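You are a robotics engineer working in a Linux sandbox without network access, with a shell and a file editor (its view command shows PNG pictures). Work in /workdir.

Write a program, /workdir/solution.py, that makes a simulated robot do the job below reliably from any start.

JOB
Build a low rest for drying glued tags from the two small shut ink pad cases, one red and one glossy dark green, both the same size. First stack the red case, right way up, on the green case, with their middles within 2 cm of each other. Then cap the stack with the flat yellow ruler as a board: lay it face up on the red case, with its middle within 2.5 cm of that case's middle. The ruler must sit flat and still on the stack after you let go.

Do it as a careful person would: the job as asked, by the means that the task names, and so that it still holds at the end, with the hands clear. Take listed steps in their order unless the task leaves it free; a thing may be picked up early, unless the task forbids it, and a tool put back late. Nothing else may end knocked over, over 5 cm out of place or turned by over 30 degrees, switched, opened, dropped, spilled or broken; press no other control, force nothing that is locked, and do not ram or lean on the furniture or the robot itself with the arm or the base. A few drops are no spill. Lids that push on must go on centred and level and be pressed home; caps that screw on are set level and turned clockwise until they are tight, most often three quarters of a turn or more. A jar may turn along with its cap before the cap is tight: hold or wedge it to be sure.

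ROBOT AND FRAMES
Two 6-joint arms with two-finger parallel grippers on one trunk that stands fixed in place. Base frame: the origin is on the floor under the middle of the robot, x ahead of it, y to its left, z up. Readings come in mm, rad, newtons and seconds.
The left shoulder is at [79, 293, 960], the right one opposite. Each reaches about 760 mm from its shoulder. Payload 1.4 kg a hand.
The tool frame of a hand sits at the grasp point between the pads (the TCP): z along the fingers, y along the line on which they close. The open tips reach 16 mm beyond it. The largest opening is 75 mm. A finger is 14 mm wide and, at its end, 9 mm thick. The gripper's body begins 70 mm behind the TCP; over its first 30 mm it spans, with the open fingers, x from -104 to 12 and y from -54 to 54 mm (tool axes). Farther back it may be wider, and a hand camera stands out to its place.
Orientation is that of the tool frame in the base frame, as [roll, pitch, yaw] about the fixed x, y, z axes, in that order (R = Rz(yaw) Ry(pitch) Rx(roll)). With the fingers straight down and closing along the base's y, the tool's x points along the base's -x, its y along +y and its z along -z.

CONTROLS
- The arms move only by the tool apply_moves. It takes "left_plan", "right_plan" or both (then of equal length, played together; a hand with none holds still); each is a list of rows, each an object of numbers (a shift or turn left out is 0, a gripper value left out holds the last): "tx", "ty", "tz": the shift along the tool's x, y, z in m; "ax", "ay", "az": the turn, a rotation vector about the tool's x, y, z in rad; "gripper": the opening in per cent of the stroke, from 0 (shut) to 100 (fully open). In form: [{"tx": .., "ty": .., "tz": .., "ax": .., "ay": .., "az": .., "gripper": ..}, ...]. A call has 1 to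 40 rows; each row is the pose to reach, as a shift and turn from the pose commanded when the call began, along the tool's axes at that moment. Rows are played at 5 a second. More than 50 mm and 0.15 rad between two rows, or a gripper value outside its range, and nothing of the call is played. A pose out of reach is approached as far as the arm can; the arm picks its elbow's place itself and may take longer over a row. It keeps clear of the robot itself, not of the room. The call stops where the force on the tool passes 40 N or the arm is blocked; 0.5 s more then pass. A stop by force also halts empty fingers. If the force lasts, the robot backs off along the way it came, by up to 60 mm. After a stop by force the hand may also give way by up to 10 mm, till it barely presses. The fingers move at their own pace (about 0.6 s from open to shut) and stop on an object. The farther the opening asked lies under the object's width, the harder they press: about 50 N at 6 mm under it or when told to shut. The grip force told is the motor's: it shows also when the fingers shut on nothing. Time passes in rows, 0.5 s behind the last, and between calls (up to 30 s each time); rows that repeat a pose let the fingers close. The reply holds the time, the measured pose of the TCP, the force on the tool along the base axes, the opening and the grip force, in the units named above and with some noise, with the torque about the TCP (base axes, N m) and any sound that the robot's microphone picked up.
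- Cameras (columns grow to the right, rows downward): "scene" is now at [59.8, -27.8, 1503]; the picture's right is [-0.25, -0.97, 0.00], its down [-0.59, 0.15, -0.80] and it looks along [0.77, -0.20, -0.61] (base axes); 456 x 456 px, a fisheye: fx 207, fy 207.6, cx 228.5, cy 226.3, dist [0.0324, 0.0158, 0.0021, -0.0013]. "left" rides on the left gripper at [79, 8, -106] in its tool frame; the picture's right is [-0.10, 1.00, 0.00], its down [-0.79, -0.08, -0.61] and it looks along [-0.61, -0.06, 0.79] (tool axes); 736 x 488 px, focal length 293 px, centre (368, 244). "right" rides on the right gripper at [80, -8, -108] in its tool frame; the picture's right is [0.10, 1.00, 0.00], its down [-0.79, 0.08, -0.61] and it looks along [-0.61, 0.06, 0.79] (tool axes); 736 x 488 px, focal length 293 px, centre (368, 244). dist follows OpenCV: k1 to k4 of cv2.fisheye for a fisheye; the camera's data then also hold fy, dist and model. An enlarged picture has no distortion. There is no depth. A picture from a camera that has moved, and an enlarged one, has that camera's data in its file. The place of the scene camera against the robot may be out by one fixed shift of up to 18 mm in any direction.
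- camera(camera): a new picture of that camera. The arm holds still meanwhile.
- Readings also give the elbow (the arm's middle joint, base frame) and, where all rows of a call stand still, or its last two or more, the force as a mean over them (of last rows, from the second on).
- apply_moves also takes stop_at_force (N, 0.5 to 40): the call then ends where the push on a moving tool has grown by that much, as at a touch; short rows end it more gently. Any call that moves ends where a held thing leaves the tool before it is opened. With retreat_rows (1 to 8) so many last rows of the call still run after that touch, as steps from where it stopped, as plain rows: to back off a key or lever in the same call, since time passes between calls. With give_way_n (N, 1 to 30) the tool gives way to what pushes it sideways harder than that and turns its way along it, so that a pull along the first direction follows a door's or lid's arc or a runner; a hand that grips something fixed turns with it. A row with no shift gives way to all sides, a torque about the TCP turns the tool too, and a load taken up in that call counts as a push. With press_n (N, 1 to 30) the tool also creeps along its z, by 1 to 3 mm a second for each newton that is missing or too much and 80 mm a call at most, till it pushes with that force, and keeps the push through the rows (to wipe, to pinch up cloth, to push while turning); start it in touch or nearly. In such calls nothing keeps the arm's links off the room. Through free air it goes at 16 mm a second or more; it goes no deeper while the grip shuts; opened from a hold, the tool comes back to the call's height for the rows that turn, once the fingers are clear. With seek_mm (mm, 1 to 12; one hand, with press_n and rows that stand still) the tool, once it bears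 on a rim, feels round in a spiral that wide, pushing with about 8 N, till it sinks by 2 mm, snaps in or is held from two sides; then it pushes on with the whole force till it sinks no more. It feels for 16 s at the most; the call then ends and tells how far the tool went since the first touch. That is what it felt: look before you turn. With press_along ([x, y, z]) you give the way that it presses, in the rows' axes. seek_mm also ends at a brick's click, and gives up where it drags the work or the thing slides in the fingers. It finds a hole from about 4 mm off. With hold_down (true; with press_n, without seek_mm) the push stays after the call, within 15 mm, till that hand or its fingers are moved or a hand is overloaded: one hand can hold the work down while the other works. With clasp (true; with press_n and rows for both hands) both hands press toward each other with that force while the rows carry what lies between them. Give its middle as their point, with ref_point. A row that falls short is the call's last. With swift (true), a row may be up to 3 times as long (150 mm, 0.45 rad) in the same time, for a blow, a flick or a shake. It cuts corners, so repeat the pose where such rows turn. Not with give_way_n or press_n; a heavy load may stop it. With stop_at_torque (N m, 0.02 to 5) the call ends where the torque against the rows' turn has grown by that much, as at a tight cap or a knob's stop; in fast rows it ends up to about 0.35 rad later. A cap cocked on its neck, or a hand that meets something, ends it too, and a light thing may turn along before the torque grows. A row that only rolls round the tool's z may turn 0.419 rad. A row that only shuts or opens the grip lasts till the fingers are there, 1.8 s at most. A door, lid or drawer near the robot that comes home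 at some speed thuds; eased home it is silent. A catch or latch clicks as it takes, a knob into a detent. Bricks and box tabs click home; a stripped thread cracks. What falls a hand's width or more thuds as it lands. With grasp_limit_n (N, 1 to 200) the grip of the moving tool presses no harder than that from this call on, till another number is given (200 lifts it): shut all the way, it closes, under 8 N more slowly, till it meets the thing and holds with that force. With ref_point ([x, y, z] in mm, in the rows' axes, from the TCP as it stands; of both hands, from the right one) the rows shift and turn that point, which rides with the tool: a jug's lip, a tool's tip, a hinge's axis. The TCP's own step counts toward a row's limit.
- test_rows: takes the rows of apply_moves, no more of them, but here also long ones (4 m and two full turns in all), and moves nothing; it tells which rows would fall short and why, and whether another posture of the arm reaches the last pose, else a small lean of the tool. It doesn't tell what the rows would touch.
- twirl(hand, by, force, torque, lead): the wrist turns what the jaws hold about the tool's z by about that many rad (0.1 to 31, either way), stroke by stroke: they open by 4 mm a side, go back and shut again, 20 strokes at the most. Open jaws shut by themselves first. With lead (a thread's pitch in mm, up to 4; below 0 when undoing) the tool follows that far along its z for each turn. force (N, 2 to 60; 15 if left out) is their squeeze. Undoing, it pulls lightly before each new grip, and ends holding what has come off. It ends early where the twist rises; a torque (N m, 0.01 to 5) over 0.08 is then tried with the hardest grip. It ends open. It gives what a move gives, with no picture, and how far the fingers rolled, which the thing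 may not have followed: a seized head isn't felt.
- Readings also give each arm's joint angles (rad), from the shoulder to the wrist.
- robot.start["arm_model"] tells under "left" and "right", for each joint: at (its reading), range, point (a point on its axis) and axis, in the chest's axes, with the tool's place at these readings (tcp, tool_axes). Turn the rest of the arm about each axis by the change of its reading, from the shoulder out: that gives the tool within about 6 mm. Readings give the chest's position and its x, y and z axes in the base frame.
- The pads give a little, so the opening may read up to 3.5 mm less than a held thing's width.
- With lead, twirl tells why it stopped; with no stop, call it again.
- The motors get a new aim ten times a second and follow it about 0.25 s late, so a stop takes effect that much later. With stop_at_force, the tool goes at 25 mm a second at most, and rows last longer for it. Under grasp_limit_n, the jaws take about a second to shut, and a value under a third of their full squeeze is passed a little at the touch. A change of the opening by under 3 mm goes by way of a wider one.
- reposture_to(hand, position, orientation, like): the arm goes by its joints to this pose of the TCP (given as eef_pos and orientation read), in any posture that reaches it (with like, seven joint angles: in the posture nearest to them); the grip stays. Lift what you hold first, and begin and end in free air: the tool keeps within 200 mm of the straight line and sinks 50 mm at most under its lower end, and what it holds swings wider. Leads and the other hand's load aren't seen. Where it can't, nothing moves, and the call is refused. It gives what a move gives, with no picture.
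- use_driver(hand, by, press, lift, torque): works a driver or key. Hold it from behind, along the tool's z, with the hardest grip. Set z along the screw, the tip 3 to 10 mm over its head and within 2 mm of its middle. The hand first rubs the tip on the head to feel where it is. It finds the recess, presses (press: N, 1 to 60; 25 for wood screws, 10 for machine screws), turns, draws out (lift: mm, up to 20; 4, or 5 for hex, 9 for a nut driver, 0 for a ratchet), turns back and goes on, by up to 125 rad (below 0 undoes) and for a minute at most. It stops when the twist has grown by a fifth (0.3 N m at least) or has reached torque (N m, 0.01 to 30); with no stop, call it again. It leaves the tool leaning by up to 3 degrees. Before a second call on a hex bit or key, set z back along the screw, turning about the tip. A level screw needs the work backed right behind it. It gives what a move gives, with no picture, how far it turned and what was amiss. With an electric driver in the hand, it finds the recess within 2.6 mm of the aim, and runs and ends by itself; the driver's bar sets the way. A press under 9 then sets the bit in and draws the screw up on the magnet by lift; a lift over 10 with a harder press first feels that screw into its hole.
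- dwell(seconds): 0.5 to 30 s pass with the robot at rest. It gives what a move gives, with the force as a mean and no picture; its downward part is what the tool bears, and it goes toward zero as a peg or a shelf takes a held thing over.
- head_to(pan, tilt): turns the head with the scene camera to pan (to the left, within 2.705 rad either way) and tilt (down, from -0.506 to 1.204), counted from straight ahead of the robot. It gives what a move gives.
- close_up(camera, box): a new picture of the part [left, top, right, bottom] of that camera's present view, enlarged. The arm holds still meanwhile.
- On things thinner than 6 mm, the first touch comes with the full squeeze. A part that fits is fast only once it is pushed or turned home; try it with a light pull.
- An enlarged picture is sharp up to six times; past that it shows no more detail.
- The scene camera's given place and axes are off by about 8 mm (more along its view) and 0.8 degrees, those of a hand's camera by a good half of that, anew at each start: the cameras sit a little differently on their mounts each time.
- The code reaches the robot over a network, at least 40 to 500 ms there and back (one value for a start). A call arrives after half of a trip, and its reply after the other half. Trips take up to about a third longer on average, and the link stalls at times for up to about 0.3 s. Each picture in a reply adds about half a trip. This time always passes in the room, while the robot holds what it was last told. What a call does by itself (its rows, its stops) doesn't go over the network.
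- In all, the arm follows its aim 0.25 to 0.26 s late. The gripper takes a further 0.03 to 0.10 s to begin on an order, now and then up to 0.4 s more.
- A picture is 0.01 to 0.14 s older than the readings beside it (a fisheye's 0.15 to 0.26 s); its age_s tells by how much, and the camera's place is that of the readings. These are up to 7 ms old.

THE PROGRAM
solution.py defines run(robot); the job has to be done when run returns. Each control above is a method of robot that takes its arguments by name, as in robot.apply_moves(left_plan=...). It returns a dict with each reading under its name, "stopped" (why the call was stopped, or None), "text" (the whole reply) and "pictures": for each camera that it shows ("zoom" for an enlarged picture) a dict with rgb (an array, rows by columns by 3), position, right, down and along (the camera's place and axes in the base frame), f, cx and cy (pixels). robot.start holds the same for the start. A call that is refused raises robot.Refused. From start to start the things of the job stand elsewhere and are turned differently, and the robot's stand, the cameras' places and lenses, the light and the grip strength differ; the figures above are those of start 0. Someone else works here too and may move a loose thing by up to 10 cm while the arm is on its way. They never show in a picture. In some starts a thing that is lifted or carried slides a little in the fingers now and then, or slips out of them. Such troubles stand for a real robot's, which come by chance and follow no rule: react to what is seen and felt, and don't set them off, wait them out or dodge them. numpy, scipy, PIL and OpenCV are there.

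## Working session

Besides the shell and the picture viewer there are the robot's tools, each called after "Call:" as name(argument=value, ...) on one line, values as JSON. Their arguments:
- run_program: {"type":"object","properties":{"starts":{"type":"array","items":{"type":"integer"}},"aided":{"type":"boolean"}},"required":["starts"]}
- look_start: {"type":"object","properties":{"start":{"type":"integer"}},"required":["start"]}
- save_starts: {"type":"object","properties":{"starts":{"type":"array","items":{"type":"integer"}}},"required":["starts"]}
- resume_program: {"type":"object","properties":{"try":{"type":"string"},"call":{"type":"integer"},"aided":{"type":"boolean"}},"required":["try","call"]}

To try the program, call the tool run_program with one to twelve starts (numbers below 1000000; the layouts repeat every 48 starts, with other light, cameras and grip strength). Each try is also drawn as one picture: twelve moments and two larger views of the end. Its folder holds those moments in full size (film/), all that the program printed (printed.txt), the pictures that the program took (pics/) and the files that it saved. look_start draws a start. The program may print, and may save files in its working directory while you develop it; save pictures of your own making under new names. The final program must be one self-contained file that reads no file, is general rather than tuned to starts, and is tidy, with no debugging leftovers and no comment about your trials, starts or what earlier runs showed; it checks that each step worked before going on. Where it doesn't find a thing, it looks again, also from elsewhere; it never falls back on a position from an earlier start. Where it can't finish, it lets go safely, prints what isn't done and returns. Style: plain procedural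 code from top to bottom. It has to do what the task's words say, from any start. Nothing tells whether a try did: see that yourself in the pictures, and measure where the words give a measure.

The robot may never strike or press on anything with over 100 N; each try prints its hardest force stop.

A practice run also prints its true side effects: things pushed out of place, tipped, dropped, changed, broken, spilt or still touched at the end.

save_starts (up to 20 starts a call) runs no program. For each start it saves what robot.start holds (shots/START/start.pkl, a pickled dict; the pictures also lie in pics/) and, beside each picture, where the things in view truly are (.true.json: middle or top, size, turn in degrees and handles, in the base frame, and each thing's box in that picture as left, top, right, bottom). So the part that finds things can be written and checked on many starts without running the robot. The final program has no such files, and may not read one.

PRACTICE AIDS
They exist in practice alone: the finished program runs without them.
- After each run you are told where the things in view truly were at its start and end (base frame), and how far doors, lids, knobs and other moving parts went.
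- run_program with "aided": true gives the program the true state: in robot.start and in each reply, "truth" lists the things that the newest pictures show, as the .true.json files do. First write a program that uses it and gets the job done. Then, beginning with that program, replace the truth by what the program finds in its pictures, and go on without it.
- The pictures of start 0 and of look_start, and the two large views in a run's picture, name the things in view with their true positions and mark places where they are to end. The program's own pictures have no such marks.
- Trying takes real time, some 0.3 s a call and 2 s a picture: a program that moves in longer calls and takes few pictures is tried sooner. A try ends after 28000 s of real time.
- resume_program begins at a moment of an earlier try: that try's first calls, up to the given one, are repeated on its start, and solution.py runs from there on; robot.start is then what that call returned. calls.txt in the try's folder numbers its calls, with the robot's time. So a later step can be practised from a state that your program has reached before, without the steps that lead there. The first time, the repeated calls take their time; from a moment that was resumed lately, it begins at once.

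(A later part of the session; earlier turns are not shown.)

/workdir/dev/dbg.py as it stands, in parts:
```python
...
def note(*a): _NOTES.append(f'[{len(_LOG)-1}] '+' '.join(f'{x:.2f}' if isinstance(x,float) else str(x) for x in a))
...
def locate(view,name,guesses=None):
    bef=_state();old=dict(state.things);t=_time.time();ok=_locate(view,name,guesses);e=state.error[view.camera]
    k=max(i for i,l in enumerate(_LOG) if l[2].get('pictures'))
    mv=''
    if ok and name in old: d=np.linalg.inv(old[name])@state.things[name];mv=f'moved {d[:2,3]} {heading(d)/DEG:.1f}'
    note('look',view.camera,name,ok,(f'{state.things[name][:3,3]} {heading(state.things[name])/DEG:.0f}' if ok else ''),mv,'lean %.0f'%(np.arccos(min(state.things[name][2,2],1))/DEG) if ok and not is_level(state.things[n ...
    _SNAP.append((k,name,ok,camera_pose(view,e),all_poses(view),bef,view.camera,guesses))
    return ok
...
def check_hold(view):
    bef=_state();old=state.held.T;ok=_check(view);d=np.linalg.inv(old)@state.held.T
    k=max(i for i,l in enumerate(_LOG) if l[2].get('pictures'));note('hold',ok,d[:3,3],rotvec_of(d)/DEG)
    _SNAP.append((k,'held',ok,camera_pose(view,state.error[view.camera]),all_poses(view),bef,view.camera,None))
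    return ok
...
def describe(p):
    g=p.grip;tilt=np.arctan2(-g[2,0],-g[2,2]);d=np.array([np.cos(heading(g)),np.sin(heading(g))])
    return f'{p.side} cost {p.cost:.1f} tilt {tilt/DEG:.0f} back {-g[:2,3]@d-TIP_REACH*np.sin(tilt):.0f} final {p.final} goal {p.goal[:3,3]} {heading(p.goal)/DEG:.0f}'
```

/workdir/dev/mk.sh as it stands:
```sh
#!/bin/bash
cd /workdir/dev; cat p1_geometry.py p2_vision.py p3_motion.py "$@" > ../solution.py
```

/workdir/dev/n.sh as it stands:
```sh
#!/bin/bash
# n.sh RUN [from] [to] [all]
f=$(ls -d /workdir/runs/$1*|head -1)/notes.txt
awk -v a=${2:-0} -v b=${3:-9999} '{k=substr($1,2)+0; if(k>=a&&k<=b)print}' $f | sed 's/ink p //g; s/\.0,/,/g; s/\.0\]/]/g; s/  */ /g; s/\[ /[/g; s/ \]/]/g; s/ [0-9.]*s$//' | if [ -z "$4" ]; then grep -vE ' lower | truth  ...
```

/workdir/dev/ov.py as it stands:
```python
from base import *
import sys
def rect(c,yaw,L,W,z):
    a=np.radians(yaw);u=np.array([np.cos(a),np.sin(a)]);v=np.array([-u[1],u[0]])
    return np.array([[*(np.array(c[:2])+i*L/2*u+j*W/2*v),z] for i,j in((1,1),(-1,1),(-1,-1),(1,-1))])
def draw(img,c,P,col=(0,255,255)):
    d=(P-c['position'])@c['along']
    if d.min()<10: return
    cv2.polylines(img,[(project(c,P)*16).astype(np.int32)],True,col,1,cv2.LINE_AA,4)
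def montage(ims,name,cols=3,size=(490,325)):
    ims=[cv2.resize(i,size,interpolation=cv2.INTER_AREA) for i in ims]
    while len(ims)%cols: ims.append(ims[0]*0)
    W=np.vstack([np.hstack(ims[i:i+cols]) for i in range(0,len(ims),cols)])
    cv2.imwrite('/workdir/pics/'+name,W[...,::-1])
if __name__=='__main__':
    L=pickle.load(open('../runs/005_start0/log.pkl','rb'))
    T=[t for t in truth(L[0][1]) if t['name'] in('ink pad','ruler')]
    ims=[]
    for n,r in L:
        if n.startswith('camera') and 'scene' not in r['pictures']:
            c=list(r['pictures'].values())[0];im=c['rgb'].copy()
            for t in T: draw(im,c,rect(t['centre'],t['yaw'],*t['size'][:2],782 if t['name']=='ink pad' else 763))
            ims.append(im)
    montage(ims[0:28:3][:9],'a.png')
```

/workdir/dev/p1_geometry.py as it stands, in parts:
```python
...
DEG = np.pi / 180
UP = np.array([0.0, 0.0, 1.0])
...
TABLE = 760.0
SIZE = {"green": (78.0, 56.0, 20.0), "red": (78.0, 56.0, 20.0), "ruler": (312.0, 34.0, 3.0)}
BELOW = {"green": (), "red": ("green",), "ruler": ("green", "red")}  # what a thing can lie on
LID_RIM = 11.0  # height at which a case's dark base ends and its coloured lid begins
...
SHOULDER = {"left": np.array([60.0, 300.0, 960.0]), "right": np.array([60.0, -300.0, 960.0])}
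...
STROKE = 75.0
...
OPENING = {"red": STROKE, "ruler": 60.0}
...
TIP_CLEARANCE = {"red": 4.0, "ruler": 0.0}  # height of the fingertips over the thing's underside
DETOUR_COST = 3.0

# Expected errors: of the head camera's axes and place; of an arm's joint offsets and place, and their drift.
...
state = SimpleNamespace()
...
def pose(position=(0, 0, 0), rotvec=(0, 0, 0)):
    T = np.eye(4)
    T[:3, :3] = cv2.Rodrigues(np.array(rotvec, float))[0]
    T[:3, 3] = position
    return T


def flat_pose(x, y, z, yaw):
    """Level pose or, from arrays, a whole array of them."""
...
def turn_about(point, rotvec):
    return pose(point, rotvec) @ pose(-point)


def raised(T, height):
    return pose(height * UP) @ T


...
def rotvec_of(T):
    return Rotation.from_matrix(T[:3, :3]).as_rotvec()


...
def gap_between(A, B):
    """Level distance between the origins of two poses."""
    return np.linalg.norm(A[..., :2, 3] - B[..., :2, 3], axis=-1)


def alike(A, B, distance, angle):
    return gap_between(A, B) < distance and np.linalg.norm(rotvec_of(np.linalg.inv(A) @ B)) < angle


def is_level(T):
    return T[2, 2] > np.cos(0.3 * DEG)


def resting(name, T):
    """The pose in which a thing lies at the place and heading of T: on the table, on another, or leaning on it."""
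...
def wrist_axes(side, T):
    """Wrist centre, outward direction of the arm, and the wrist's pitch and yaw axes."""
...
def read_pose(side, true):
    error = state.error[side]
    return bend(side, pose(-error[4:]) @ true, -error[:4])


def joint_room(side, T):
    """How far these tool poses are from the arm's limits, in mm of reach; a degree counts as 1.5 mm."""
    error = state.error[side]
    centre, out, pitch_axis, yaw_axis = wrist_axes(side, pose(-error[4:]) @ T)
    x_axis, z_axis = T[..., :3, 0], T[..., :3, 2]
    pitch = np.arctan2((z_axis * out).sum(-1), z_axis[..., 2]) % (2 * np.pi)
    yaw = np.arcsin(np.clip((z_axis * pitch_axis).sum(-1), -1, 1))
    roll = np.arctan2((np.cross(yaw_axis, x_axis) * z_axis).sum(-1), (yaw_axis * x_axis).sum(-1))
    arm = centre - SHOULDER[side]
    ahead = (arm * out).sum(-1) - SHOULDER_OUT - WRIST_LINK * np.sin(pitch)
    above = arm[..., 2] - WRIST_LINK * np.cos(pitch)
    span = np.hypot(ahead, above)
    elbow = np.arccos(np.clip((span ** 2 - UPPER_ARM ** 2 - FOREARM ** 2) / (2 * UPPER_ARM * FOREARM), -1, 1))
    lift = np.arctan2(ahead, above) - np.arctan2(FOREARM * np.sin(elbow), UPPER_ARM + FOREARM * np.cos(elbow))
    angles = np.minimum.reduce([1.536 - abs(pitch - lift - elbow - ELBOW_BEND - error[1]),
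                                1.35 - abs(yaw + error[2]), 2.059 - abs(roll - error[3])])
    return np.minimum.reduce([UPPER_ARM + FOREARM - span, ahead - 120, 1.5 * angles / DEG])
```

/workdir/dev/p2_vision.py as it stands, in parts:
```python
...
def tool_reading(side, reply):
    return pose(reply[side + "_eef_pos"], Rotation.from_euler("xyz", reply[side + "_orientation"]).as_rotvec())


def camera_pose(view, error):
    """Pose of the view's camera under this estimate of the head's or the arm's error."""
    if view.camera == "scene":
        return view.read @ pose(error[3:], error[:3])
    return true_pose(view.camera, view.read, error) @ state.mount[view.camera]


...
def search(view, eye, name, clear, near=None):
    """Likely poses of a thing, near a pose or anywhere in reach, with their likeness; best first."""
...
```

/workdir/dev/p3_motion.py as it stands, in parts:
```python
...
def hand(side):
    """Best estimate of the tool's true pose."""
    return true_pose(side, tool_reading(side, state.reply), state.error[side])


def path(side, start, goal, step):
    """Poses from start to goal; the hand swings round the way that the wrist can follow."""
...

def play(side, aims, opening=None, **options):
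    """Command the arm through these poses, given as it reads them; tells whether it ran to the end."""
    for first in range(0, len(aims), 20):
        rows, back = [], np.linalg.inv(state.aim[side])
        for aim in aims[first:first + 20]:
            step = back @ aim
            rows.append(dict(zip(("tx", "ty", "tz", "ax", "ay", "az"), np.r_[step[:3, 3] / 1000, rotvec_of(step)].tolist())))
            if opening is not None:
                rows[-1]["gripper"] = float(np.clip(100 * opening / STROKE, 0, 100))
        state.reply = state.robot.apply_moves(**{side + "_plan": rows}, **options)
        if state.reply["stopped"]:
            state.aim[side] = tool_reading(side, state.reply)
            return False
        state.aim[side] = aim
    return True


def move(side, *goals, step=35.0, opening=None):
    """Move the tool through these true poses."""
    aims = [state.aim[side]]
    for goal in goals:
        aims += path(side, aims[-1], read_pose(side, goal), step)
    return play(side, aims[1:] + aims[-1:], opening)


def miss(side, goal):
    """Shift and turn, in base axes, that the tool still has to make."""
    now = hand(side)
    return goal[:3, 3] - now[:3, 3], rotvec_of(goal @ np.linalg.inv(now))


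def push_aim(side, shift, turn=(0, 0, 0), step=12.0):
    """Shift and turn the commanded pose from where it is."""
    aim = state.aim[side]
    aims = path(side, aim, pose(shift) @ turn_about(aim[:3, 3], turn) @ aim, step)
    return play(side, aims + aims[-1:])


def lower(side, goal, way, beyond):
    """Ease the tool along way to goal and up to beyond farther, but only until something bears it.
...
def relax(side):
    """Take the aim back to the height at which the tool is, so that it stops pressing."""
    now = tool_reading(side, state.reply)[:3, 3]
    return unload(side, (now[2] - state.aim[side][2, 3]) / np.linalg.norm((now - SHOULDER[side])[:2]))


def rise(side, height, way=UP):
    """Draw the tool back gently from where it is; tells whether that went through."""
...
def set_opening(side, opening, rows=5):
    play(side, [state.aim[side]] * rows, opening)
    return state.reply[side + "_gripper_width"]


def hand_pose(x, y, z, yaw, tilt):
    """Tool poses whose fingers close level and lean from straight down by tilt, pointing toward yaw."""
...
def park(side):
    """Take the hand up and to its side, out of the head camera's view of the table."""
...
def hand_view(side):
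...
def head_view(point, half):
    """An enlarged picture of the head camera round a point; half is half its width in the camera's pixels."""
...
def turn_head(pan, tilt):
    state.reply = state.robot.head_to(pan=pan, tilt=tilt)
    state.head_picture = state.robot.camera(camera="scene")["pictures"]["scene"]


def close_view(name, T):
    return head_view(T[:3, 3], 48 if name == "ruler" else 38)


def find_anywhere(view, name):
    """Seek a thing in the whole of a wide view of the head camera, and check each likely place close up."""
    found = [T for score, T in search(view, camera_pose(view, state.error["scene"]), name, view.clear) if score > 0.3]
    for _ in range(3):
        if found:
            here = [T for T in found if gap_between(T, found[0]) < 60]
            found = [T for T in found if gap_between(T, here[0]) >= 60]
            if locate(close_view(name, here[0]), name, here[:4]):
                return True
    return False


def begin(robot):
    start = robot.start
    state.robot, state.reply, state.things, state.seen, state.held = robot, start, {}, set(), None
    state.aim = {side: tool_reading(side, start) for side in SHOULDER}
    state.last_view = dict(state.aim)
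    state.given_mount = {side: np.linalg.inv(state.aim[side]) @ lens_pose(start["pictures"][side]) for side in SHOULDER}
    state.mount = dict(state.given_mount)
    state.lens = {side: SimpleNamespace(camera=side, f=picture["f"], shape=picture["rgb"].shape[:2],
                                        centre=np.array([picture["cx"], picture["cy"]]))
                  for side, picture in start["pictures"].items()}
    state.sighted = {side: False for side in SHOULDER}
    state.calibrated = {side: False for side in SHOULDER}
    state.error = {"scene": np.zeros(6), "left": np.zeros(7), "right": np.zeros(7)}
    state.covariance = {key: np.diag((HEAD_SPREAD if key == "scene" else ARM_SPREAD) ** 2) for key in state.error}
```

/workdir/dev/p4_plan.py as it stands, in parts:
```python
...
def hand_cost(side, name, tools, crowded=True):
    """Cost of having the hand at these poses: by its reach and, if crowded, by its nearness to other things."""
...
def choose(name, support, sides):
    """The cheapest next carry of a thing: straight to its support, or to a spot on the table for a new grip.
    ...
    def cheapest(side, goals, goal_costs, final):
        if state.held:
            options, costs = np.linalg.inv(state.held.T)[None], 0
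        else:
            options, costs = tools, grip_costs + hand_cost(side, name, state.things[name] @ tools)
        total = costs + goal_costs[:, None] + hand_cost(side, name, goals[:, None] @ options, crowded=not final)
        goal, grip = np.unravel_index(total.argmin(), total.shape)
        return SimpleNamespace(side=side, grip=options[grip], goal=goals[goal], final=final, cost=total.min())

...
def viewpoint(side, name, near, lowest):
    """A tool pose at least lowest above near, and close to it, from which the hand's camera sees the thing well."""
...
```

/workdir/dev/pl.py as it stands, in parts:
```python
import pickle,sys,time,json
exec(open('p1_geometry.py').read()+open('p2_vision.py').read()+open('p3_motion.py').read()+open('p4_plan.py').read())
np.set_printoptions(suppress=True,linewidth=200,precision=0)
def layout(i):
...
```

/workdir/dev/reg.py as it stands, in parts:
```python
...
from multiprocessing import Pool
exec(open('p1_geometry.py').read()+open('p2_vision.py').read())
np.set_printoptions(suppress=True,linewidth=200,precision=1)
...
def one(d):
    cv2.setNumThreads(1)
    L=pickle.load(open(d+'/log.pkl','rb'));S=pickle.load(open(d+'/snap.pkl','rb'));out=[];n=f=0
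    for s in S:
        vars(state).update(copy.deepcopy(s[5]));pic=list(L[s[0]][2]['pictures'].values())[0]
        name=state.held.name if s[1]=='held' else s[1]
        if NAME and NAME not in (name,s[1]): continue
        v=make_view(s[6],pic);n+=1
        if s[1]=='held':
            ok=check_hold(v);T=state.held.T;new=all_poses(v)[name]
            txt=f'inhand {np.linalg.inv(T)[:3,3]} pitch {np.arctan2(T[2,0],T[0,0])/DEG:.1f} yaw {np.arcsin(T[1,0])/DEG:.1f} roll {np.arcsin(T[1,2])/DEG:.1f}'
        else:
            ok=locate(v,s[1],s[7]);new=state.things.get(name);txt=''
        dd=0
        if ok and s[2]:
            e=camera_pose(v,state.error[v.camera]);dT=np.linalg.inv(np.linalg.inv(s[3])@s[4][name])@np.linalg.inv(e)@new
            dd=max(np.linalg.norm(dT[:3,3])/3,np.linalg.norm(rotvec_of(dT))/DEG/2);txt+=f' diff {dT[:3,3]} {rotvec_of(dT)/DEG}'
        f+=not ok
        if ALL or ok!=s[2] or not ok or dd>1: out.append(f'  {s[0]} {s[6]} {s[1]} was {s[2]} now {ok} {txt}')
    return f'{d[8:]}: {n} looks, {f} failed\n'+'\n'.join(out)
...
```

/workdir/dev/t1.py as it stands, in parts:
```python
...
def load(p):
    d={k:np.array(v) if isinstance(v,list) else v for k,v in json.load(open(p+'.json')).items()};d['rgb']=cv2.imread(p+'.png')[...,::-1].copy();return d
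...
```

Call:
run_program(starts=[1])

```text
start 1: the program ran to its end; ended at 4 s after 4 calls; force stops 0; side effects: none; picture: runs/014_start1/film.png
truly, at the start (base frame, mm): ink pad middle [441.0, -57.0, 768.0], turned -96.0 degrees; ink pad middle [580.0, -112.0, 768.0], turned 173.0 degrees; ruler middle [503.0, 141.0, 761.0], turned -54.0 degrees; red ink pad lid middle [439.0, -56.0, 778.0], turned to -0.0 degrees (shut 0.0, open 150.0); green ink pad lid middle [580.0, -110.0, 778.0], turned to -0.0 degrees (shut 0.0, open 150.0); card scrap middle [445.0, 325.0, 760.0], turned -31.0 degrees; black card strip middle [564.0, 246.0, 760.0]; gift tag middle [336.0, 435.0, 760.0], turned 53.0 degrees; patterned paper strip middle [637.0, 210.0, 761.0]; gift tag middle [276.0, 488.0, 760.0], turned 40.0 degrees; journal card middle [421.0, 506.0, 760.0], turned -49.0 degrees
truly, at the end (base frame, mm): ink pad middle [441.0, -57.0, 768.0], turned -96.0 degrees; ink pad middle [580.0, -112.0, 768.0], turned 173.0 degrees; ruler middle [503.0, 141.0, 761.0], turned -54.0 degrees; green ink pad lid middle [580.0, -110.0, 778.0], turned to -0.0 degrees (shut 0.0, open 150.0); red ink pad lid middle [439.0, -56.0, 778.0], turned to -0.0 degrees (shut 0.0, open 150.0); card scrap middle [445.0, 325.0, 760.0], turned -31.0 degrees; black card strip middle [564.0, 246.0, 760.0]; backing card middle [948.0, -148.0, 760.0], turned -39.0 degrees; gift tag middle [336.0, 435.0, 760.0], turned 53.0 degrees; white yarn middle [950.0, -92.0, 762.0]; patterned paper strip middle [637.0, 210.0, 761.0]; gift tag middle [276.0, 488.0, 760.0], turned 40.0 degrees; punch pliers handle middle [864.0, 59.0, 771.0], turned to -0.0 degrees (shut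 0.0, open 19.0); journal card middle [421.0, 506.0, 760.0], turned -49.0 degrees; punch pliers middle [903.0, 47.0, 771.0], turned -24.0 degrees
truly, parts that move: red ink pad lid turns from 0 (shut) to 150 (open) degrees: -0 at the start, -0 to -0 on the way, -0 at the end; green ink pad lid turns from 0 (shut) to 150 (open) degrees: -0 at the start, -0 to -0 on the way, -0 at the end; punch pliers handle turns from 0 (shut) to 19 (open) degrees: -0 at the start, -0 to -0 on the way, -0 at the end
[7.9, 6.4, 4.9, 3.4, 1.9, 0.4, -1.1, -2.6, -4.1] right hand would fall short: row 9 (row 9: the arm is stretched; short by 3.0 mm and 0.0 rad; no clear posture reaches the last pose from here; it does with the tool turned by [0.244, -0.367, 0.279] rad about the base axes)
[7.9, 6.4, 4.9, 3.5, 2.0, 0.5, -1.0, -2.5, -3.9] right hand would fall short: row 9 (row 9: the arm is stretched; short by 4.0 mm and 0.0 rad; no clear posture reaches the last pose from here; it does with the tool turned by [0.14, -0.209, 0.0] rad about the base axes)
[8.4, 6.9, 5.5, 4.0, 2.5, 1.0, -0.5, -2.0, -3.5, -5.0] right hand would fall short: row 9, 10 (row 9: the arm can't take that pose from this posture; short by 4.0 mm and 0.0 rad; no clear posture reaches the last pose from here; it does with the tool turned by [0.175, -0.192, 0.052] rad about the base axes)
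[[-2.58309, 3.01942], [-1.53589, 2.05949], [0.0, 0.0], [0.03491, 3.05433], [-1.53589, 1.53589], [0.03491, 3.10669], [-2.05949, 2.05949]]
```

```bash
cd /workdir/dev; python - <<'E'
import json,numpy as np,collections
exec(open('pl.py').read().split("def desc")[0])
for i in range(32):
    T=[]
    for f in('scene','left','right'): T+=json.load(open(f'../shots/{i}/pics/000_{f}.true.json'))['things']
    L=layout(i)
    if not L: continue
    out={}
    for t in T:
        if 'foot_top_z' in t and t['foot_top_z'][1]>768 and t['foot_top_z'][0]>740 and 'ink pad' not in t['name']:
            d=min(np.linalg.norm(np.array(t['centre'][:2])-P[:2,3]) for P in L.values());dg=np.linalg.norm(np.array(t['centre'][:2])-L['green'][:2,3])
            if d<260: out[t['name']]=f"{t['name']} h{t['foot_top_z'][1]-760:.0f} {t['centre'][0]:.0f},{t['centre'][1]:.0f} dg{dg:.0f} d{d:.0f}"
    if out: print(i,'; '.join(out.values()))
E
```

```text
(no output)
```

```bash
cd /workdir/dev; python - <<'E'
import json,numpy as np,collections
exec(open('pl.py').read().split("def desc")[0])
D={}
for i in range(32):
    T=[]
    for f in('scene','left','right'): T+=json.load(open(f'../shots/{i}/pics/000_{f}.true.json'))['things']
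    L=layout(i)
    if not L: continue
    for t in T:
        if 'foot_top_z' in t and 'ink pad' not in t['name'] and t['name']!='ruler':
            d=min(np.linalg.norm(np.array(t['centre'][:2])-P[:2,3]) for P in L.values())
            D.setdefault(t['name'],[]).append((round(d),t['foot_top_z'][1]-760,t['centre'][:2]))
for k,v in sorted(D.items(),key=lambda kv:min(kv[1])[0])[:22]: print(k,len(v),min(v))
E
```

```text
card scrap 90 (145, 0.0, [481.0, 361.0])
gift tag 105 (269, 0.0, [371.0, 470.0])
finished flipbook 15 (308, 17.0, [713.0, 352.0])
corner rounder 39 (324, 46.0, [505.0, 569.0])
journal card 42 (341, 0.0, [385.0, 612.0])
rubber stamp 6 (495, 27.0, [502.0, 665.0])
```

```bash
cd /workdir/dev; python - <<'E'
s=open('p1_geometry.py').read()
s=s.replace('''def joint_room(side, T):
    """How far these tool poses are from the arm's limits, in mm of reach; a degree counts as 1.5 mm."""
    error = state.error[side]
''','''def joint_room(side, T, as_read=False):
    """How far these tool poses are from the arm's limits, in mm of reach; a degree counts as 1.5 mm."""
    error = 0 * state.error[side] if as_read else state.error[side]
''')
s=s.replace('''DETOUR_COST = 3.0
''','''LIFT = {"red": 40.0, "ruler": 70.0}
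DETOUR_COST = 3.0
ROUNDS = 9
''')
open('p1_geometry.py','w').write(s)

s=open('p3_motion.py').read()
old=s[s.index('def play('):s.index('def move(')]
new='''def within_reach(side, aim):
    """The commanded pose, drawn toward the shoulder if the arm would else fall short of it."""
    options = flat_pose(*np.outer(-wrist_axes(side, aim)[1], np.arange(60)), 0) @ aim
    return options[np.argmax(joint_room(side, options, as_read=True) > 0.3)]


def play(side, aims, opening=None):
    """Command the arm through these poses, given as it reads them; tells whether it ran to the end."""
    for first in range(0, len(aims), 20):
        rows, back = [], np.linalg.inv(state.aim[side])
        for aim in aims[first:first + 20]:
            step = back @ aim
            rows.append(dict(zip(("tx", "ty", "tz", "ax", "ay", "az"), np.r_[step[:3, 3] / 1000, rotvec_of(step)].tolist())))
            if opening is not None:
                rows[-1]["gripper"] = float(np.clip(100 * opening / STROKE, 0, 100))
        state.reply = state.robot.apply_moves(**{side + "_plan": rows})
        if state.reply["stopped"] or joint_room(side, aim, as_read=True) < -3:
            note('AIM RESET', joint_room(side, aim, as_read=True))
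            aim = tool_reading(side, state.reply)
        state.aim[side] = aim
        if state.reply["stopped"]:
            return False
    return True


'''
s=s.replace(old,new)
s=s.replace("aims += path(side, aims[-1], read_pose(side, goal), step)","aims += path(side, aims[-1], within_reach(side, read_pose(side, goal)), step)")
s=s.replace("aims = path(side, aim, pose(shift) @ turn_about(aim[:3, 3], turn) @ aim, step)","aims = path(side, aim, within_reach(side, pose(shift) @ turn_about(aim[:3, 3], turn) @ aim), step)")
old=s[s.index('def find_anywhere('):s.index('def begin(')]
new='''def find_anywhere(view, name):
    """Seek a thing in the whole of a view; the head camera checks each likely place close up."""
    found = [T for score, T in search(view, camera_pose(view, state.error[view.camera]), name, view.clear) if score > 0.3]
    for _ in range(3):
        if found:
            here = [T for T in found if gap_between(T, found[0]) < 60]
            found = [T for T in found if gap_between(T, here[0]) >= 60]
            if locate(close_view(name, here[0]) if view.camera == "scene" else view, name, here[:4]):
                return True
    return False


'''
s=s.replace(old,new)
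open('p3_motion.py','w').write(s)

s=open('p4_plan.py').read()
s=s.replace('''            options, costs = np.linalg.inv(state.held.T)[None], 0
''','''            options, costs = np.linalg.inv([state.held.T, state.held.taken]), np.array([0, 6])
''')
open('p4_plan.py','w').write(s)
E
cat > p5_job.py <<'E'


# ---------------------------------------------------------------- the job

def holding():
    """Tells whether the held thing is still in the fingers; if not, it will be looked for below the hand."""
    held = state.held
    if held and abs(state.reply[held.side + "_gripper_width"] - SIZE[held.name][1] + 1) > 5:
        note('LOST', state.reply[held.side + "_gripper_width"])
        state.things[held.name] = resting(held.name, hand(held.side) @ held.T)
        state.held = None
    return state.held is not None


def look_at(side, name, near, lowest):
    """Bring the hand's camera to a view of a thing from above the tool pose near, and locate it."""
    opening = None if state.held else OPENING.get(name, STROKE) if state.calibrated[side] else STROKE
    for extra in (0, 50):
        if not move(side, viewpoint(side, name, near, lowest + extra), opening=opening):
            return False
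        view = hand_view(side)
        if holding():
            check_hold(view)
        if locate(view, name):
            return True
    return False


def sight(side, name):
    """First look with an arm: steep and from high up, because its readings may still be far out."""
    place = state.things[name][:3, 3]
    out = place - SHOULDER[side]
    near = hand_pose(*place, np.arctan2(out[1], out[0]), np.interp(np.linalg.norm(out[:2]), [450, 700], [0.1, 0.5]))
    state.sighted[side] = look_at(side, name, near, 140)
    return state.sighted[side]


def reach_for(plan, name):
    """Bring the open fingers down round a thing, watching that it stays put; tells whether they are there."""
    side, before = plan.side, state.things[name]
    up = before[:3, 2]

    def grasp(height=0.0):
        return pose(height * up) @ state.things[name] @ plan.grip

    def unmoved():
        return locate(hand_view(side), name) and alike(before, state.things[name], 14, 6 * DEG)

    if not (move(side, raised(grasp(30), 30), grasp(30), step=20.0, opening=OPENING[name]) and unmoved()):
        return False
    on_table = before[2, 3] < TABLE + 1
    if not move(side, grasp(14), step=10.0):
        return False
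    borne = lower(side, grasp(), -up, 0.0 if name == "red" else 8.0 if on_table else 4.0)
    there = unmoved()
    left = miss(side, grasp())[0]
    note('down', borne, there, left, grasp()[:3, :3].T @ left)
    return there and abs(left @ grasp()[:3, 1]) < 8 and -left @ up < 5 and (borne or name == "red" or not on_table)


def grip(side, name):
    """Shut the fingers on a thing and lift it; tells whether it came along."""
    T = np.linalg.inv(hand(side)) @ state.things.pop(name)
    T[1, 3] = 0
    state.held = SimpleNamespace(side=side, name=name, T=T, taken=T)
    set_opening(side, 0, rows=7)
    note('width', state.reply[side + "_gripper_width"])
    if holding():
        check_hold(hand_view(side))
        state.held.taken = state.held.T
        rise(side, LIFT[name])
    if holding():
        check_hold(hand_view(side))
        return True
    set_opening(side, OPENING[name])
    rise(side, 55)
    return False


def take(plan, name, support):
    """Pick a thing up with the hand of the plan; tells whether it is held."""
    side = plan.side
    if not state.sighted[side] and not sight(side, name):
        return False
    for _ in range(4):
        expected = state.things[name] @ plan.grip
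        if not look_at(side, name, expected, 70):
            return False
        plan = choose(name, support, [side])
        note('plan', describe(plan))
        if plan.cost == np.inf:
            return False
        if alike(expected, state.things[name] @ plan.grip, 25, 15 * DEG):
            if reach_for(plan, name):
                return grip(side, name)
            rise(side, 55)
    return False


def plan_carry(support):
    """Where the held thing goes next: to its support or a spot on the table, and failing these straight down."""
    held = state.held
    plan = choose(held.name, support, [held.side])
    if plan.cost == np.inf:
        plan = choose(held.name, None, [held.side])
    if plan.cost == np.inf:
        plan.goal, plan.grip = resting(held.name, hand(held.side) @ held.T), np.linalg.inv(held.taken)
    note('plan', describe(plan))
    return plan


def set_down(plan, support):
    """Lower the held thing onto its goal, watching that the support stays put; tells whether it is there."""
    side, name = plan.side, state.held.name

    def tool(height):
        return raised(plan.goal, height) @ plan.grip

    if not move(side, tool(max(35, (hand(side) @ plan.grip_inverse)[2, 3] - plan.goal[2, 3])), tool(18), step=20.0) or not holding():
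        return False
    view = hand_view(side)
    if check_hold(view):
        measured = np.linalg.inv(state.held.T)
        if hand_cost(side, name, (plan.goal @ measured)[None], crowded=not plan.final) < np.inf:
            plan.grip = measured
    if plan.final:
        before = state.things[support]
        locate(view, support)
        if not alike(before, state.things[support], 10, 10 * DEG):
            return False
        plan.goal = pose(state.things[support][:3, 3] - before[:3, 3]) @ plan.goal
    borne = lower(side, tool(0), -UP, 8.0 if name == "red" else 0.0)
    left = miss(side, tool(0))[0]
    note('down', borne, left)
    return not plan.final or (borne or name == "ruler") and left[2] > -10


def let_go():
    """Open the fingers, draw the hand back and see where the thing lies."""
    side, name = state.held.side, state.held.name
    relax(side)
    check_hold(hand_view(side))
    state.things[name], state.held = resting(name, hand(side) @ state.held.T), None
    set_opening(side, SIZE[name][1] + 6, rows=3)
    set_opening(side, OPENING[name], rows=4)
    rise(side, 60)
    locate(hand_view(side), name)


def put(support):
    """Carry the held thing to its support and let go of it; if that can't be done, lay it on the table."""
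    side = state.held.side
    for target in (support, support, support, None, None):
        plan = plan_carry(target)
        if plan.final:
            found = look_at(side, support, plan.goal @ plan.grip, 35)
            if not holding():
                return
            plan = plan_carry(support if found and (support == "green" or state.things[support][2, 3] > TABLE + 10) else None)
        if set_down(plan, support):
            break
        if holding():
            rise(side, 30)
        if not holding():
            return
    if holding():
        let_go()


def unseen():
    return [name for name in SIZE if name not in state.seen]


def survey():
    """Find all things: with the head camera, and what that doesn't show with those of the hands."""
    state.seen = set()
    for side in SHOULDER:
        park(side)
    for pan in (0.0, 0.5, -0.5):
        if unseen():
            turn_head(pan, 0.95)
            view = head_view([560 * np.cos(pan), 560 * np.sin(pan), TABLE], 85)
            if not pan:
                state.wide = view
            for name in 2 * list(SIZE):
                if name in unseen() and not (name in state.things and locate(close_view(name, state.things[name]), name)):
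                    find_anywhere(view, name)
    for side, sign in (("right", -1), ("left", 1)):
        for x, y, tilt in ((530, 130, 0.5), (380, 130, 0.1), (500, 330, 0.5)):
            if unseen():
                move(side, hand_pose(x, sign * y, TABLE + 190, np.arctan2(sign * (y - 300), x), tilt), opening=STROKE)
                view = hand_view(side)
                for name in unseen():
                    if not (name in state.things and locate(view, name)):
                        find_anywhere(view, name)
        park(side)


def lies_on(name, support, within):
    T, base = state.things[name], state.things[support]
    return is_level(T) and abs(T[2, 3] - base[2, 3] - SIZE[support][2]) < 3 and gap_between(T, base) < within


def next_step():
    """The thing to move next and its support, or None when the job is done."""
    if not lies_on("red", "green", 16):
        return ("ruler", None) if state.things["ruler"][2, 3] > TABLE + 1 else ("red", "green")
    return None if lies_on("ruler", "red", 19) else ("ruler", "red")


def build():
    """Look and carry in turn until the rest stands; gives what is amiss, or None."""
    for turn in range(ROUNDS + 1):
        survey()
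        note('SURVEY', unseen(), 'gaps', [round(float(gap_between(state.things[a], state.things[b])), 1) for a, b in (('red', 'green'), ('ruler', 'red')) if len(state.things) == 3])
        if unseen():
            return "could not find " + " and ".join(TITLE[name] for name in unseen())
        step = next_step()
        if step is None:
            return None
        name, support = step
        plan = choose(name, support, SHOULDER)
        note('plan', describe(plan))
        if plan.cost == np.inf or turn == ROUNDS:
            return f"could not lay {TITLE[name]} on {TITLE.get(support, 'the table')}"
        if take(plan, name, support):
            put(support)


def run(robot):
    begin(robot)
    trouble = build()
    print(f"Not done: {trouble}." if trouble else "The red case lies on the green one, and the ruler on top.")
E
python - <<'E'
s=open('/workdir/dev/p5_job.py').read()
s=s.replace('''    if not move(side, tool(max(35, (hand(side) @ plan.grip_inverse)[2, 3] - plan.goal[2, 3])), tool(18), step=20.0) or not holding():
''','''    above = np.clip(-miss(side, tool(0))[0][2], 35, LIFT[name])
    if not (move(side, tool(above), tool(18), step=20.0) and holding()):
''')
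open('/workdir/dev/p5_job.py','w').write(s)
s=open('/workdir/dev/p1_geometry.py').read()
s=s.replace('''BELOW = {''','''TITLE = {"green": "the green case", "red": "the red case", "ruler": "the ruler"}
BELOW = {''')
open('/workdir/dev/p1_geometry.py','w').write(s)
s=open('/workdir/dev/reg.py').read()
s=s.replace("        name=state.held.name","        if state.held and not hasattr(state.held,'taken'): state.held.taken=state.held.T\n        name=state.held.name")
open('/workdir/dev/reg.py','w').write(s)
E
OMP_NUM_THREADS=1 python reg.py 011 012 | sed 's/  */ /g; s/\[ /[/g'; ./mk.sh p4_plan.py p5_job.py dbg.py
```

```text
011_start1: 29 looks, 0 failed
 82 left held was True now True inhand [47.1 0.3 15.1] pitch -45.0 yaw -0.2 roll 0.7 diff [2.8 -0.2 -0.9] [0.3 -0.5 0.1]
 84 left held was True now True inhand [50.2 -0. 15.4] pitch -45.2 yaw -0.0 roll 0.4 diff [7.4 0.3 -0.5] [0.3 -0.3 -0.2]
 89 left held was True now True inhand [57.9 -0.1 14.9] pitch -44.2 yaw -0.1 roll 0.0 diff [-7. 0. 0.7] [-0.2 0.3 0. ]
012_start1: 47 looks, 2 failed
 31 left held was False now True inhand [27.4 0.2 14.1] pitch -45.7 yaw 0.0 roll -0.4
 35 left held was False now True inhand [28. 0.9 15.3] pitch -49.5 yaw -0.1 roll 0.3
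 37 left held was True now True inhand [28.1 0.4 15.7] pitch -49.7 yaw 0.1 roll 0.4 diff [1.5 2.6 -10. ] [-0.6 -9.8 -3.4]
 49 left held was False now True inhand [28.6 0.3 17.1] pitch -41.0 yaw 0.4 roll 1.5
 72 left held was False now True inhand [44.2 0.1 15.6] pitch -41.5 yaw 0.8 roll 0.2
 77 left held was True now True inhand [44. 0.4 14.6] pitch -40.9 yaw 0.6 roll 0.2 diff [-0. 0.6 -1. ] [-0. -4.2 -1.9]
 79 left held was True now False inhand [42.8 -0.5 16.7] pitch -36.7 yaw -1.3 roll 0.2
 81 left held was True now True inhand [43.9 0.8 14. ] pitch -40.6 yaw 0.4 roll 0.7 diff [-0.1 0.9 -2. ] [0.1 -4. -1.8]
 83 left held was True now False inhand [42.7 0.3 15. ] pitch -36.6 yaw -1.4 roll 0.5
 93 left held was False now True inhand [44.4 -0.3 16. ] pitch -41.5 yaw 0.9 roll -0.1
 115 left ruler was False now True 
 134 left ruler was False now True 
 201 left held was True now True inhand [105. -0.2 18.8] pitch -10.1 yaw 1.1 roll -0.1 diff [0.5 0.5 4.7] [0.1 1.8 0. ]
 210 left held was True now True inhand [121.1 -1.5 64.7] pitch -5.3 yaw 5.3 roll 0.0 diff [-23.5 -0.1 4.4] [-0.4 2.2 0. ]
```

Call:
run_program(starts=[2,3,5], aided=true)

```text
start 2: the program ran to its end; ended at 143 s after 107 calls; force stops 0; side effects: none; picture: runs/015_start2/film.png
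truly, at the start (base frame, mm): ink pad middle [486.0, 15.0, 768.0], turned 61.0 degrees; ink pad middle [535.0, -89.0, 768.0], turned -162.0 degrees; ruler middle [340.0, 103.0, 761.0], turned 65.0 degrees; black card strip middle [458.0, 282.0, 760.0]; card scrap middle [339.0, 361.0, 760.0], turned -31.0 degrees; red ink pad lid middle [488.0, 14.0, 778.0], turned to -0.0 degrees (shut 0.0, open 150.0); green ink pad lid middle [534.0, -87.0, 778.0], turned to -0.0 degrees (shut 0.0, open 150.0); patterned paper strip middle [531.0, 245.0, 761.0]; gift tag middle [230.0, 470.0, 760.0], turned 53.0 degrees; white chenille tie middle [557.0, 383.0, 763.0]; corner rounder lever middle [446.0, 510.0, 809.0], turned to -0.0 degrees (shut 0.0, open 16.0); white chenille tie middle [584.0, 393.0, 777.0]; corner rounder middle [435.0, 499.0, 783.0], turned -45.0 degrees; finished flipbook cover middle [597.0, 394.0, 772.0], turned to -0.0 degrees (shut 0.0, open 160.0); finished flipbook middle [606.0, 388.0, 768.0], turned -45.0 degrees; journal card middle [314.0, 541.0, 760.0], turned -49.0 degrees
truly, at the end (base frame, mm): ink pad middle [538.0, -88.0, 788.0], turned 18.0 degrees; ink pad middle [535.0, -89.0, 768.0], turned -162.0 degrees; ruler middle [535.0, -90.0, 801.0], turned 23.0 degrees; gift tag middle [230.0, 470.0, 760.0], turned 53.0 degrees; corner rounder lever middle [446.0, 510.0, 809.0], turned to -0.0 degrees (shut 0.0, open 16.0); card scrap middle [339.0, 361.0, 760.0], turned -31.0 degrees; journal card middle [314.0, 541.0, 760.0], turned -49.0 degrees; gift tag middle [169.0, 523.0, 760.0], turned 40.0 degrees; corner rounder middle [435.0, 499.0, 783.0], turned -45.0 degrees; journal card middle [251.0, 612.0, 760.0], turned -40.0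 degrees; rubber stamp middle [396.0, 629.0, 773.0], turned -41.0 degrees; rubber stamp middle [343.0, 682.0, 773.0], turned -50.0 degrees; journal card middle [177.0, 672.0, 760.0], turned -52.0 degrees; embosser lever middle [577.0, 641.0, 834.0], turned to -0.0 degrees (shut 0.0, open 28.0); finished flipbook cover middle [597.0, 394.0, 772.0], turned to -0.0 degrees (shut 0.0, open 160.0); patterned paper strip middle [531.0, 245.0, 761.0]
truly, parts that move: red ink pad lid turns from 0 (shut) to 150 (open) degrees: -0 at the start, -0 to -0 on the way, -0 at the end; green ink pad lid turns from 0 (shut) to 150 (open) degrees: -0 at the start, -0 to -0 on the way, -0 at the end; corner rounder lever turns from 0 (shut) to 16 (open) degrees: -0 at the start, -0 to -0 on the way, -0 at the end; finished flipbook cover turns from 0 (shut) to 160 (open) degrees: -0 at the start, -0 to -0 on the way, -0 at the end; embosser lever turns from 0 (shut) to 28 (open) degrees: -0 at the start, -0 to -0 on the way, -0 at the end; corner rounder punch slides from 0 (shut) to 7 (open) mm: -0 at the start, -0 to -0 on the way, -0 at the end; punch pliers handle turns from 0 (shut) to 19 (open) degrees: -0 at the start, -0 to -0 on the way, -0 at the end
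The red case lies on the green one, and the ruler on top.

start 3: the program ran to its end; ended at 357 s after 252 calls; force stops 0; side effects: none; picture: runs/015_start3/film.png
truly, at the start (base frame, mm): ink pad middle [532.0, 43.0, 768.0], turned -100.0 degrees; ink pad middle [679.0, -49.0, 768.0], turned -104.0 degrees; ruler middle [378.0, 271.0, 761.0], turned -52.0 degrees; card scrap middle [410.0, 431.0, 760.0], turned -31.0 degrees; black card strip middle [529.0, 352.0, 760.0]; red ink pad lid middle [530.0, 44.0, 778.0], turned to -0.0 degrees (shut 0.0, open 150.0); patterned paper strip middle [601.0, 316.0, 761.0]; gift tag middle [300.0, 541.0, 760.0], turned 53.0 degrees; corner rounder lever middle [516.0, 580.0, 809.0], turned to -0.0 degrees (shut 0.0, open 16.0); white chenille tie middle [628.0, 454.0, 763.0]; journal card middle [385.0, 612.0, 760.0], turned -49.0 degrees; corner rounder middle [505.0, 569.0, 783.0], turned -45.0 degrees
truly, at the end (base frame, mm): ink pad middle [683.0, -50.0, 788.0], turned -156.0 degrees; ink pad middle [679.0, -49.0, 768.0], turned -104.0 degrees; ruler middle [686.0, -52.0, 801.0], turned -30.0 degrees; gift tag middle [300.0, 541.0, 760.0], turned 53.0 degrees; card scrap middle [410.0, 431.0, 760.0], turned -31.0 degrees; gift tag middle [240.0, 594.0, 760.0], turned 40.0 degrees; journal card middle [385.0, 612.0, 760.0], turned -49.0 degrees; gift tag middle [191.0, 658.0, 760.0], turned 57.0 degrees; corner rounder lever middle [516.0, 580.0, 809.0], turned to -0.0 degrees (shut 0.0, open 16.0); journal card middle [321.0, 682.0, 760.0], turned -40.0 degrees; corner rounder middle [505.0, 569.0, 783.0], turned -45.0 degrees; journal card middle [247.0, 743.0, 760.0],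 turned -52.0 degrees; rubber stamp middle [466.0, 700.0, 773.0], turned -41.0 degrees; rubber stamp middle [413.0, 753.0, 773.0], turned -50.0 degrees; patterned paper strip middle [601.0, 316.0, 761.0]
truly, parts that move: red ink pad lid turns from 0 (shut) to 150 (open) degrees: -0 at the start, -0 to -0 on the way, -0 at the end; corner rounder lever turns from 0 (shut) to 16 (open) degrees: -0 at the start, -0 to -0 on the way, -0 at the end; finished flipbook cover turns from 0 (shut) to 160 (open) degrees: -0 at the start, -0 to -0 on the way, -0 at the end; green ink pad lid turns from 0 (shut) to 150 (open) degrees: -0 at the start, -0 to -0 on the way, -0 at the end; corner rounder punch slides from 0 (shut) to 7 (open) mm: -0 at the start, -0 to -0 on the way, -0 at the end; punch pliers handle turns from 0 (shut) to 19 (open) degrees: -0 at the start, -0 to -0 on the way, -0 at the end; white flipbook page turns from 0 (shut) to 125 (open) degrees: -0 at the start, -0 to -0 on the way, -0 at the end; closure flap turns from 0 (shut) to 178 (open) degrees: 163 at the start, 163 to 163 on the way, 163 at the end
The red case lies on the green one, and the ruler on top.

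start 5: the program ran to its end; ended at 227 s after 187 calls; force stops 0; side effects: none; picture: runs/015_start5/film.png
truly, at the start (base frame, mm): ink pad middle [594.0, 48.0, 768.0], turned -174.0 degrees; ink pad middle [553.0, -127.0, 768.0], turned 108.0 degrees; ruler middle [458.0, 102.0, 761.0], turned 61.0 degrees; green ink pad lid middle [555.0, -126.0, 778.0], turned to -0.0 degrees (shut 0.0, open 150.0); card scrap middle [410.0, 361.0, 760.0], turned -31.0 degrees; black card strip middle [529.0, 282.0, 760.0]; gift tag middle [300.0, 470.0, 760.0], turned 53.0 degrees; red ink pad lid middle [594.0, 50.0, 778.0], turned to -0.0 degrees (shut 0.0, open 150.0); patterned paper strip middle [601.0, 245.0, 761.0]; gift tag middle [240.0, 523.0, 760.0], turned 40.0 degrees
truly, at the end (base frame, mm): ink pad middle [556.0, -127.0, 788.0], turned -161.0 degrees; ink pad middle [554.0, -128.0, 768.0], turned 109.0 degrees; ruler middle [548.0, -130.0, 801.0], turned 19.0 degrees; gift tag middle [300.0, 470.0, 760.0], turned 53.0 degrees; gift tag middle [240.0, 523.0, 760.0], turned 40.0 degrees; journal card middle [385.0, 541.0, 760.0], turned -49.0 degrees; card scrap middle [410.0, 361.0, 760.0], turned -31.0 degrees; journal card middle [321.0, 612.0, 760.0], turned -40.0 degrees; corner rounder lever middle [516.0, 510.0, 809.0], turned to -0.0 degrees (shut 0.0, open 16.0); corner rounder middle [505.0, 499.0, 783.0], turned -45.0 degrees; journal card middle [247.0, 672.0, 760.0], turned -52.0 degrees; rubber stamp middle [466.0, 630.0, 773.0], turned -41.0 degrees; rubber stamp middle [413.0, 683.0, 773.0], turned -50.0 degrees; patterned paper strip middle [601.0, 245.0, 761.0]; pencil middle [364.0, 810.0, 764.0],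 turned 47.0 degrees; embosser lever middle [648.0, 642.0, 834.0], turned to -0.0 degrees (shut 0.0, open 28.0)
truly, parts that move: green ink pad lid turns from 0 (shut) to 150 (open) degrees: -0 at the start, -0 to -0 on the way, -0 at the end; red ink pad lid turns from 0 (shut) to 150 (open) degrees: -0 at the start, -0 to -0 on the way, -0 at the end; corner rounder lever turns from 0 (shut) to 16 (open) degrees: -0 at the start, -0 to -0 on the way, -0 at the end; corner rounder punch slides from 0 (shut) to 7 (open) mm: -0 at the start, -0 to -0 on the way, -0 at the end; punch pliers handle turns from 0 (shut) to 19 (open) degrees: -0 at the start, -0 to -0 on the way, -0 at the end; embosser lever turns from 0 (shut) to 28 (open) degrees: -0 at the start, -0 to -0 on the way, -0 at the end
The red case lies on the green one, and the ruler on top.
```

```bash
cd /workdir/dev; cat > s.sh <<'E'
#!/bin/bash
# s.sh RUN : only the unusual events and plans of each start of a run
for d in $(ls -d /workdir/runs/$1*/ | sort -V); do echo "== $(basename $d)"; 
sed 's/\.0,/,/g; s/\.0\]/]/g; s/  */ /g; s/\[ /[/g; s/ \]/]/g; s/ err .*//' $d/notes.txt | python3 -c "
import sys,re
out=[];lastplan=None
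for l in sys.stdin:
    l=l.strip();m=re.search(r'moved \[(\S+) (\S+)\] (\S+)',l);h=re.search(r'hold True \[(\S+) (\S+) (\S+)\] \[(\S+) (\S+) (\S+)\]',l)
    if ' plan ' in l: lastplan=l;continue
    if ' down ' in l:
        v=[float(x) for x in re.search(r'\[[^\]]*\] down[^\[]*\[([^\]]*)\]',l).group(1).split()]
        out.append(re.sub(r' goal.*','',lastplan.split('plan ')[1]).replace('final True','').replace('final False','ASIDE')+' '+re.sub(r'(\] down[^\]]*\]).*',r'\1',l))
    elif re.search('False|LOST|STOPPED|RESET|lean|NOTE',l) and not re.search('lower|rise|truth',l) or 'SURVEY' in l and '$2'!='' : out.append(l[:130])
    elif m and (abs(float(m[1]))+abs(float(m[2]))>12 or abs(float(m[3]))>5): out.append(l)
    elif h and (max(abs(float(x)) for x in h.groups())>4): out.append(l)
print('\n'.join(out))
"; done
E
chmod +x s.sh; ./s.sh 015 1
```

```text
== 015_start2
[8] SURVEY [] gaps [114.9, 170.6]
right cost 0.1 tilt 20 back 0  [23] down False True [1.4 1.2 1.4]
right cost 0.0 tilt 20 back 1  [43] down True [-3.2 -1.7 0.1]
[58] SURVEY [] gaps [5.9, 279]
right cost 0.0 tilt 20 back 0  [74] down True True [-0.3 -0.4 1.1]
right cost 0.0 tilt 21 back -0  [93] down False [0.2 -0. -0.5]
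[107] SURVEY [] gaps [3.4, 3.2]
== 015_start3
[8] SURVEY [] gaps [175, 276.2]
[25] look right red False
right cost 1.2 tilt 50 back 4  [25] down False False [-0.2 0.1 0.]
[43] look right red True [550.9 51.7 760.] -12 moved [2.7 -0.1] -91.6
right cost 1.2 tilt 50 back 4  [43] down False False [-10.8 20.2 -1.3]
[49] look right red True [550.4 51.3 760.] -100 moved [-0.5 -0.5] -88.1
[64] look right red True [535.6 45.6 760.] -172 moved [6.6 -13.3] -71.6
right cost 1.2 tilt 50 back 4  [64] down False False [-26.6 7.6 -2.8]
[75] look scene red True [551.5 48.7 760.] -100 moved [-16.2 -0.8] 71.4
[75] SURVEY [] gaps [176, 276.4]
[89] look right red True [543.7 53.9 760.] 172 moved [-3.2 -8.2] -87.8
right cost 1.3 tilt 50 back 4  [89] down False False [-19.2 21.1 -4.]
[95] look right red True [551.8 50.8 760.] 80 moved [-8.4 1.9] -92.1
[108] look right red True [560.1 51.1 760.] 168 moved [2.8 -9.2] 88.5
right cost 1.2 tilt 50 back 4  [108] down False False [26.8 11.8 -2.9]
[113] AIM RESET -214.42
[114] look right red False
[115] AIM RESET -267.86
[116] look right red True [551.9 48.9 760.] 79 moved [7.5 3.8] -89.5
[123] SURVEY [] gaps [176, 276]
[141] look right red False
right cost 1.2 tilt 50 back 4  [141] down False False [1.3 0.4 0.2]
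right cost 1.2 tilt 50 back 4  [164] down False True [0.8 0. 0.8]
right cost 0.1 tilt 51 back 5  [189] down True [-2.8 -1.4 -3.6]
[204] SURVEY [] gaps [4.1, 443.8]
left cost 1.6 tilt 47 back 48  [220] down True True [1. 1.9 -1.]
[229] hold True [1. -1.2 -5.3] [0.1 -5.5 0.4]
left cost 0.0 tilt 54 back 47  [238] down False [-0.5 0.5 -0.9]
[252] SURVEY [] gaps [3.9, 3.7]
== 015_start5
[8] SURVEY [] gaps [181.2, 146.9]
[14] look right red False
[20] look right red True [551.5 10.7 760.] 4 moved [-53.7 -13.6] -1.6
right cost 0.3 tilt 35 back 0  [34] down False True [0.3 0.5 -0.4]
right cost 0.0 tilt 38 back 1  [54] down True [-2.9 -0.8 -0.1]
[68] SURVEY [] gaps [2.7, 249.8]
right cost 0.1 tilt 28 back 0  [84] down True True [0.6 0.1 -0.5]
[94] STOPPED stopped in row 4 (right hand): the held thing left the tool; the commanded pose is now the measured one
[94] AIM RESET 80.11
[94] LOST 0.00
[99] look scene green False
[100] look scene green False
[101] look scene green False
[102] look scene red False
[103] look scene red False
[104] look scene ruler True [534.3 -67.1 760.] 31 moved [-2.5 54.8] 27.9
[106] look scene red False
[107] look scene red False
[111] SURVEY [] gaps [2.6, 85]
right cost 1.1 tilt 28 back -36  [126] down True True [1.9 -0.2 -1.5]
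right cost 0.1 tilt 26 back -34  [144] down False [0.9 -0.1 -0.8]
[153] look right ruler True [628. -126.9 798.2] 19 moved [66.9 -0.4] 0.7 lean 2
[159] SURVEY [] gaps [2.5, 65.1]
[161] look right ruler True [580. -141.6 796.2] 19 moved [-50.2 0.3] 0.7 lean 2
[163] look right ruler True [579.2 -142.6 796.8] 19 moved [-1.1 -0.7] -0.4 lean 2
[165] look right ruler True [577.3 -142.7 797.4] 19 moved [-1.9 0.6] 0.1 lean 2
[176] look right ruler True [577.2 -142.9 799.8] 19 moved [-0.2 -0.1] -0.3 lean 1
right cost 0.8 tilt 28 back 0  [176] down False True [1.1 -0.4 6.3]
[177] LOST 54.60
[187] SURVEY [] gaps [2.3, 8.2]
```

```bash
cd /workdir/dev; python show.py 015_start3 14 25 43 64 89 108 141 164 191; ./n.sh 015_start3 9 45 all | grep -v ' lower ' | head -30
```

```text
[10] truth [532, 43, 768] -100.0 0 | [679, -49, 768] -104.0 0 | ruler [378, 271, 761] -52.0 0
[10] look right red True [551.5 48.5 760.] 79 moved [0.5 0.3] 0.8 err [-0.2 -1.7 -0.2 2.3] [10.6 3.9 -1.]
[12] truth [532, 43, 768] -100.0 0 | [679, -49, 768] -104.0 0 | ruler [378, 271, 761] -52.0 0
[12] look right red True [551.7 47.5 760.] 79 moved [-0.9 -0.4] -0.0 err [-0. -1.6 -0.3 2.] [11.6 5.3 0.7]
[12] plan right cost 1.2 tilt 50 back 4 final True goal [698.2 -47.5 780.] 20
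[14] truth [532, 43, 768] -100.0 0 | [679, -49, 768] -104.0 0 | ruler [378, 271, 761] -52.0 0
[14] look right red True [551.4 47.9 760.] 79 moved [0.3 0.4] -0.1 err [-0.1 -1.6 -0.1 1.9] [11. 5.9 0.9]
[25] truth [532, 43, 768] -100.0 0 | [679, -49, 768] -104.0 0 | ruler [378, 271, 761] -52.0 0
[25] look right red False err [-0.1 -1.6 -0.1 1.9] [11. 5.9 0.9]
[25] down False False [-0.2 0.1 0.] [-0. 0.2 -0.]
[28] rise [0.5 1.4 -10.9] [0.2 -0.2 0.]
[31] truth [532, 43, 768] -100.0 0 | [679, -49, 768] -104.0 0 | ruler [378, 271, 761] -52.0 0
[31] look right red True [551.4 48.1 760.] 79 moved [0.2 -0.] 0.0 err [-0.1 -1.5 -0.2 2.] [10.6 6.1 0.9]
[31] plan right cost 1.2 tilt 50 back 4 final True goal [699. -46.6 780.] 20
[33] truth [532, 43, 768] -100.0 0 | [679, -49, 768] -104.0 0 | ruler [378, 271, 761] -52.0 0
[33] look right red True [550.3 49.1 760.] 79 moved [0.8 1.3] 0.1 err [-0.2 -1.5 -0.1 1.9] [10.7 6.1 1.]
[43] truth [532, 43, 768] -100.0 0 | [679, -49, 768] -104.0 0 | ruler [378, 271, 761] -52.0 0
[43] look right red True [550.9 51.7 760.] -12 moved [2.7 -0.1] -91.6 err [-0.2 -1.7 -0.4 1.9] [10.8 6. 2.8]
[43] down False False [-10.8 20.2 -1.3] [10.5 17.4 -10.5]
```

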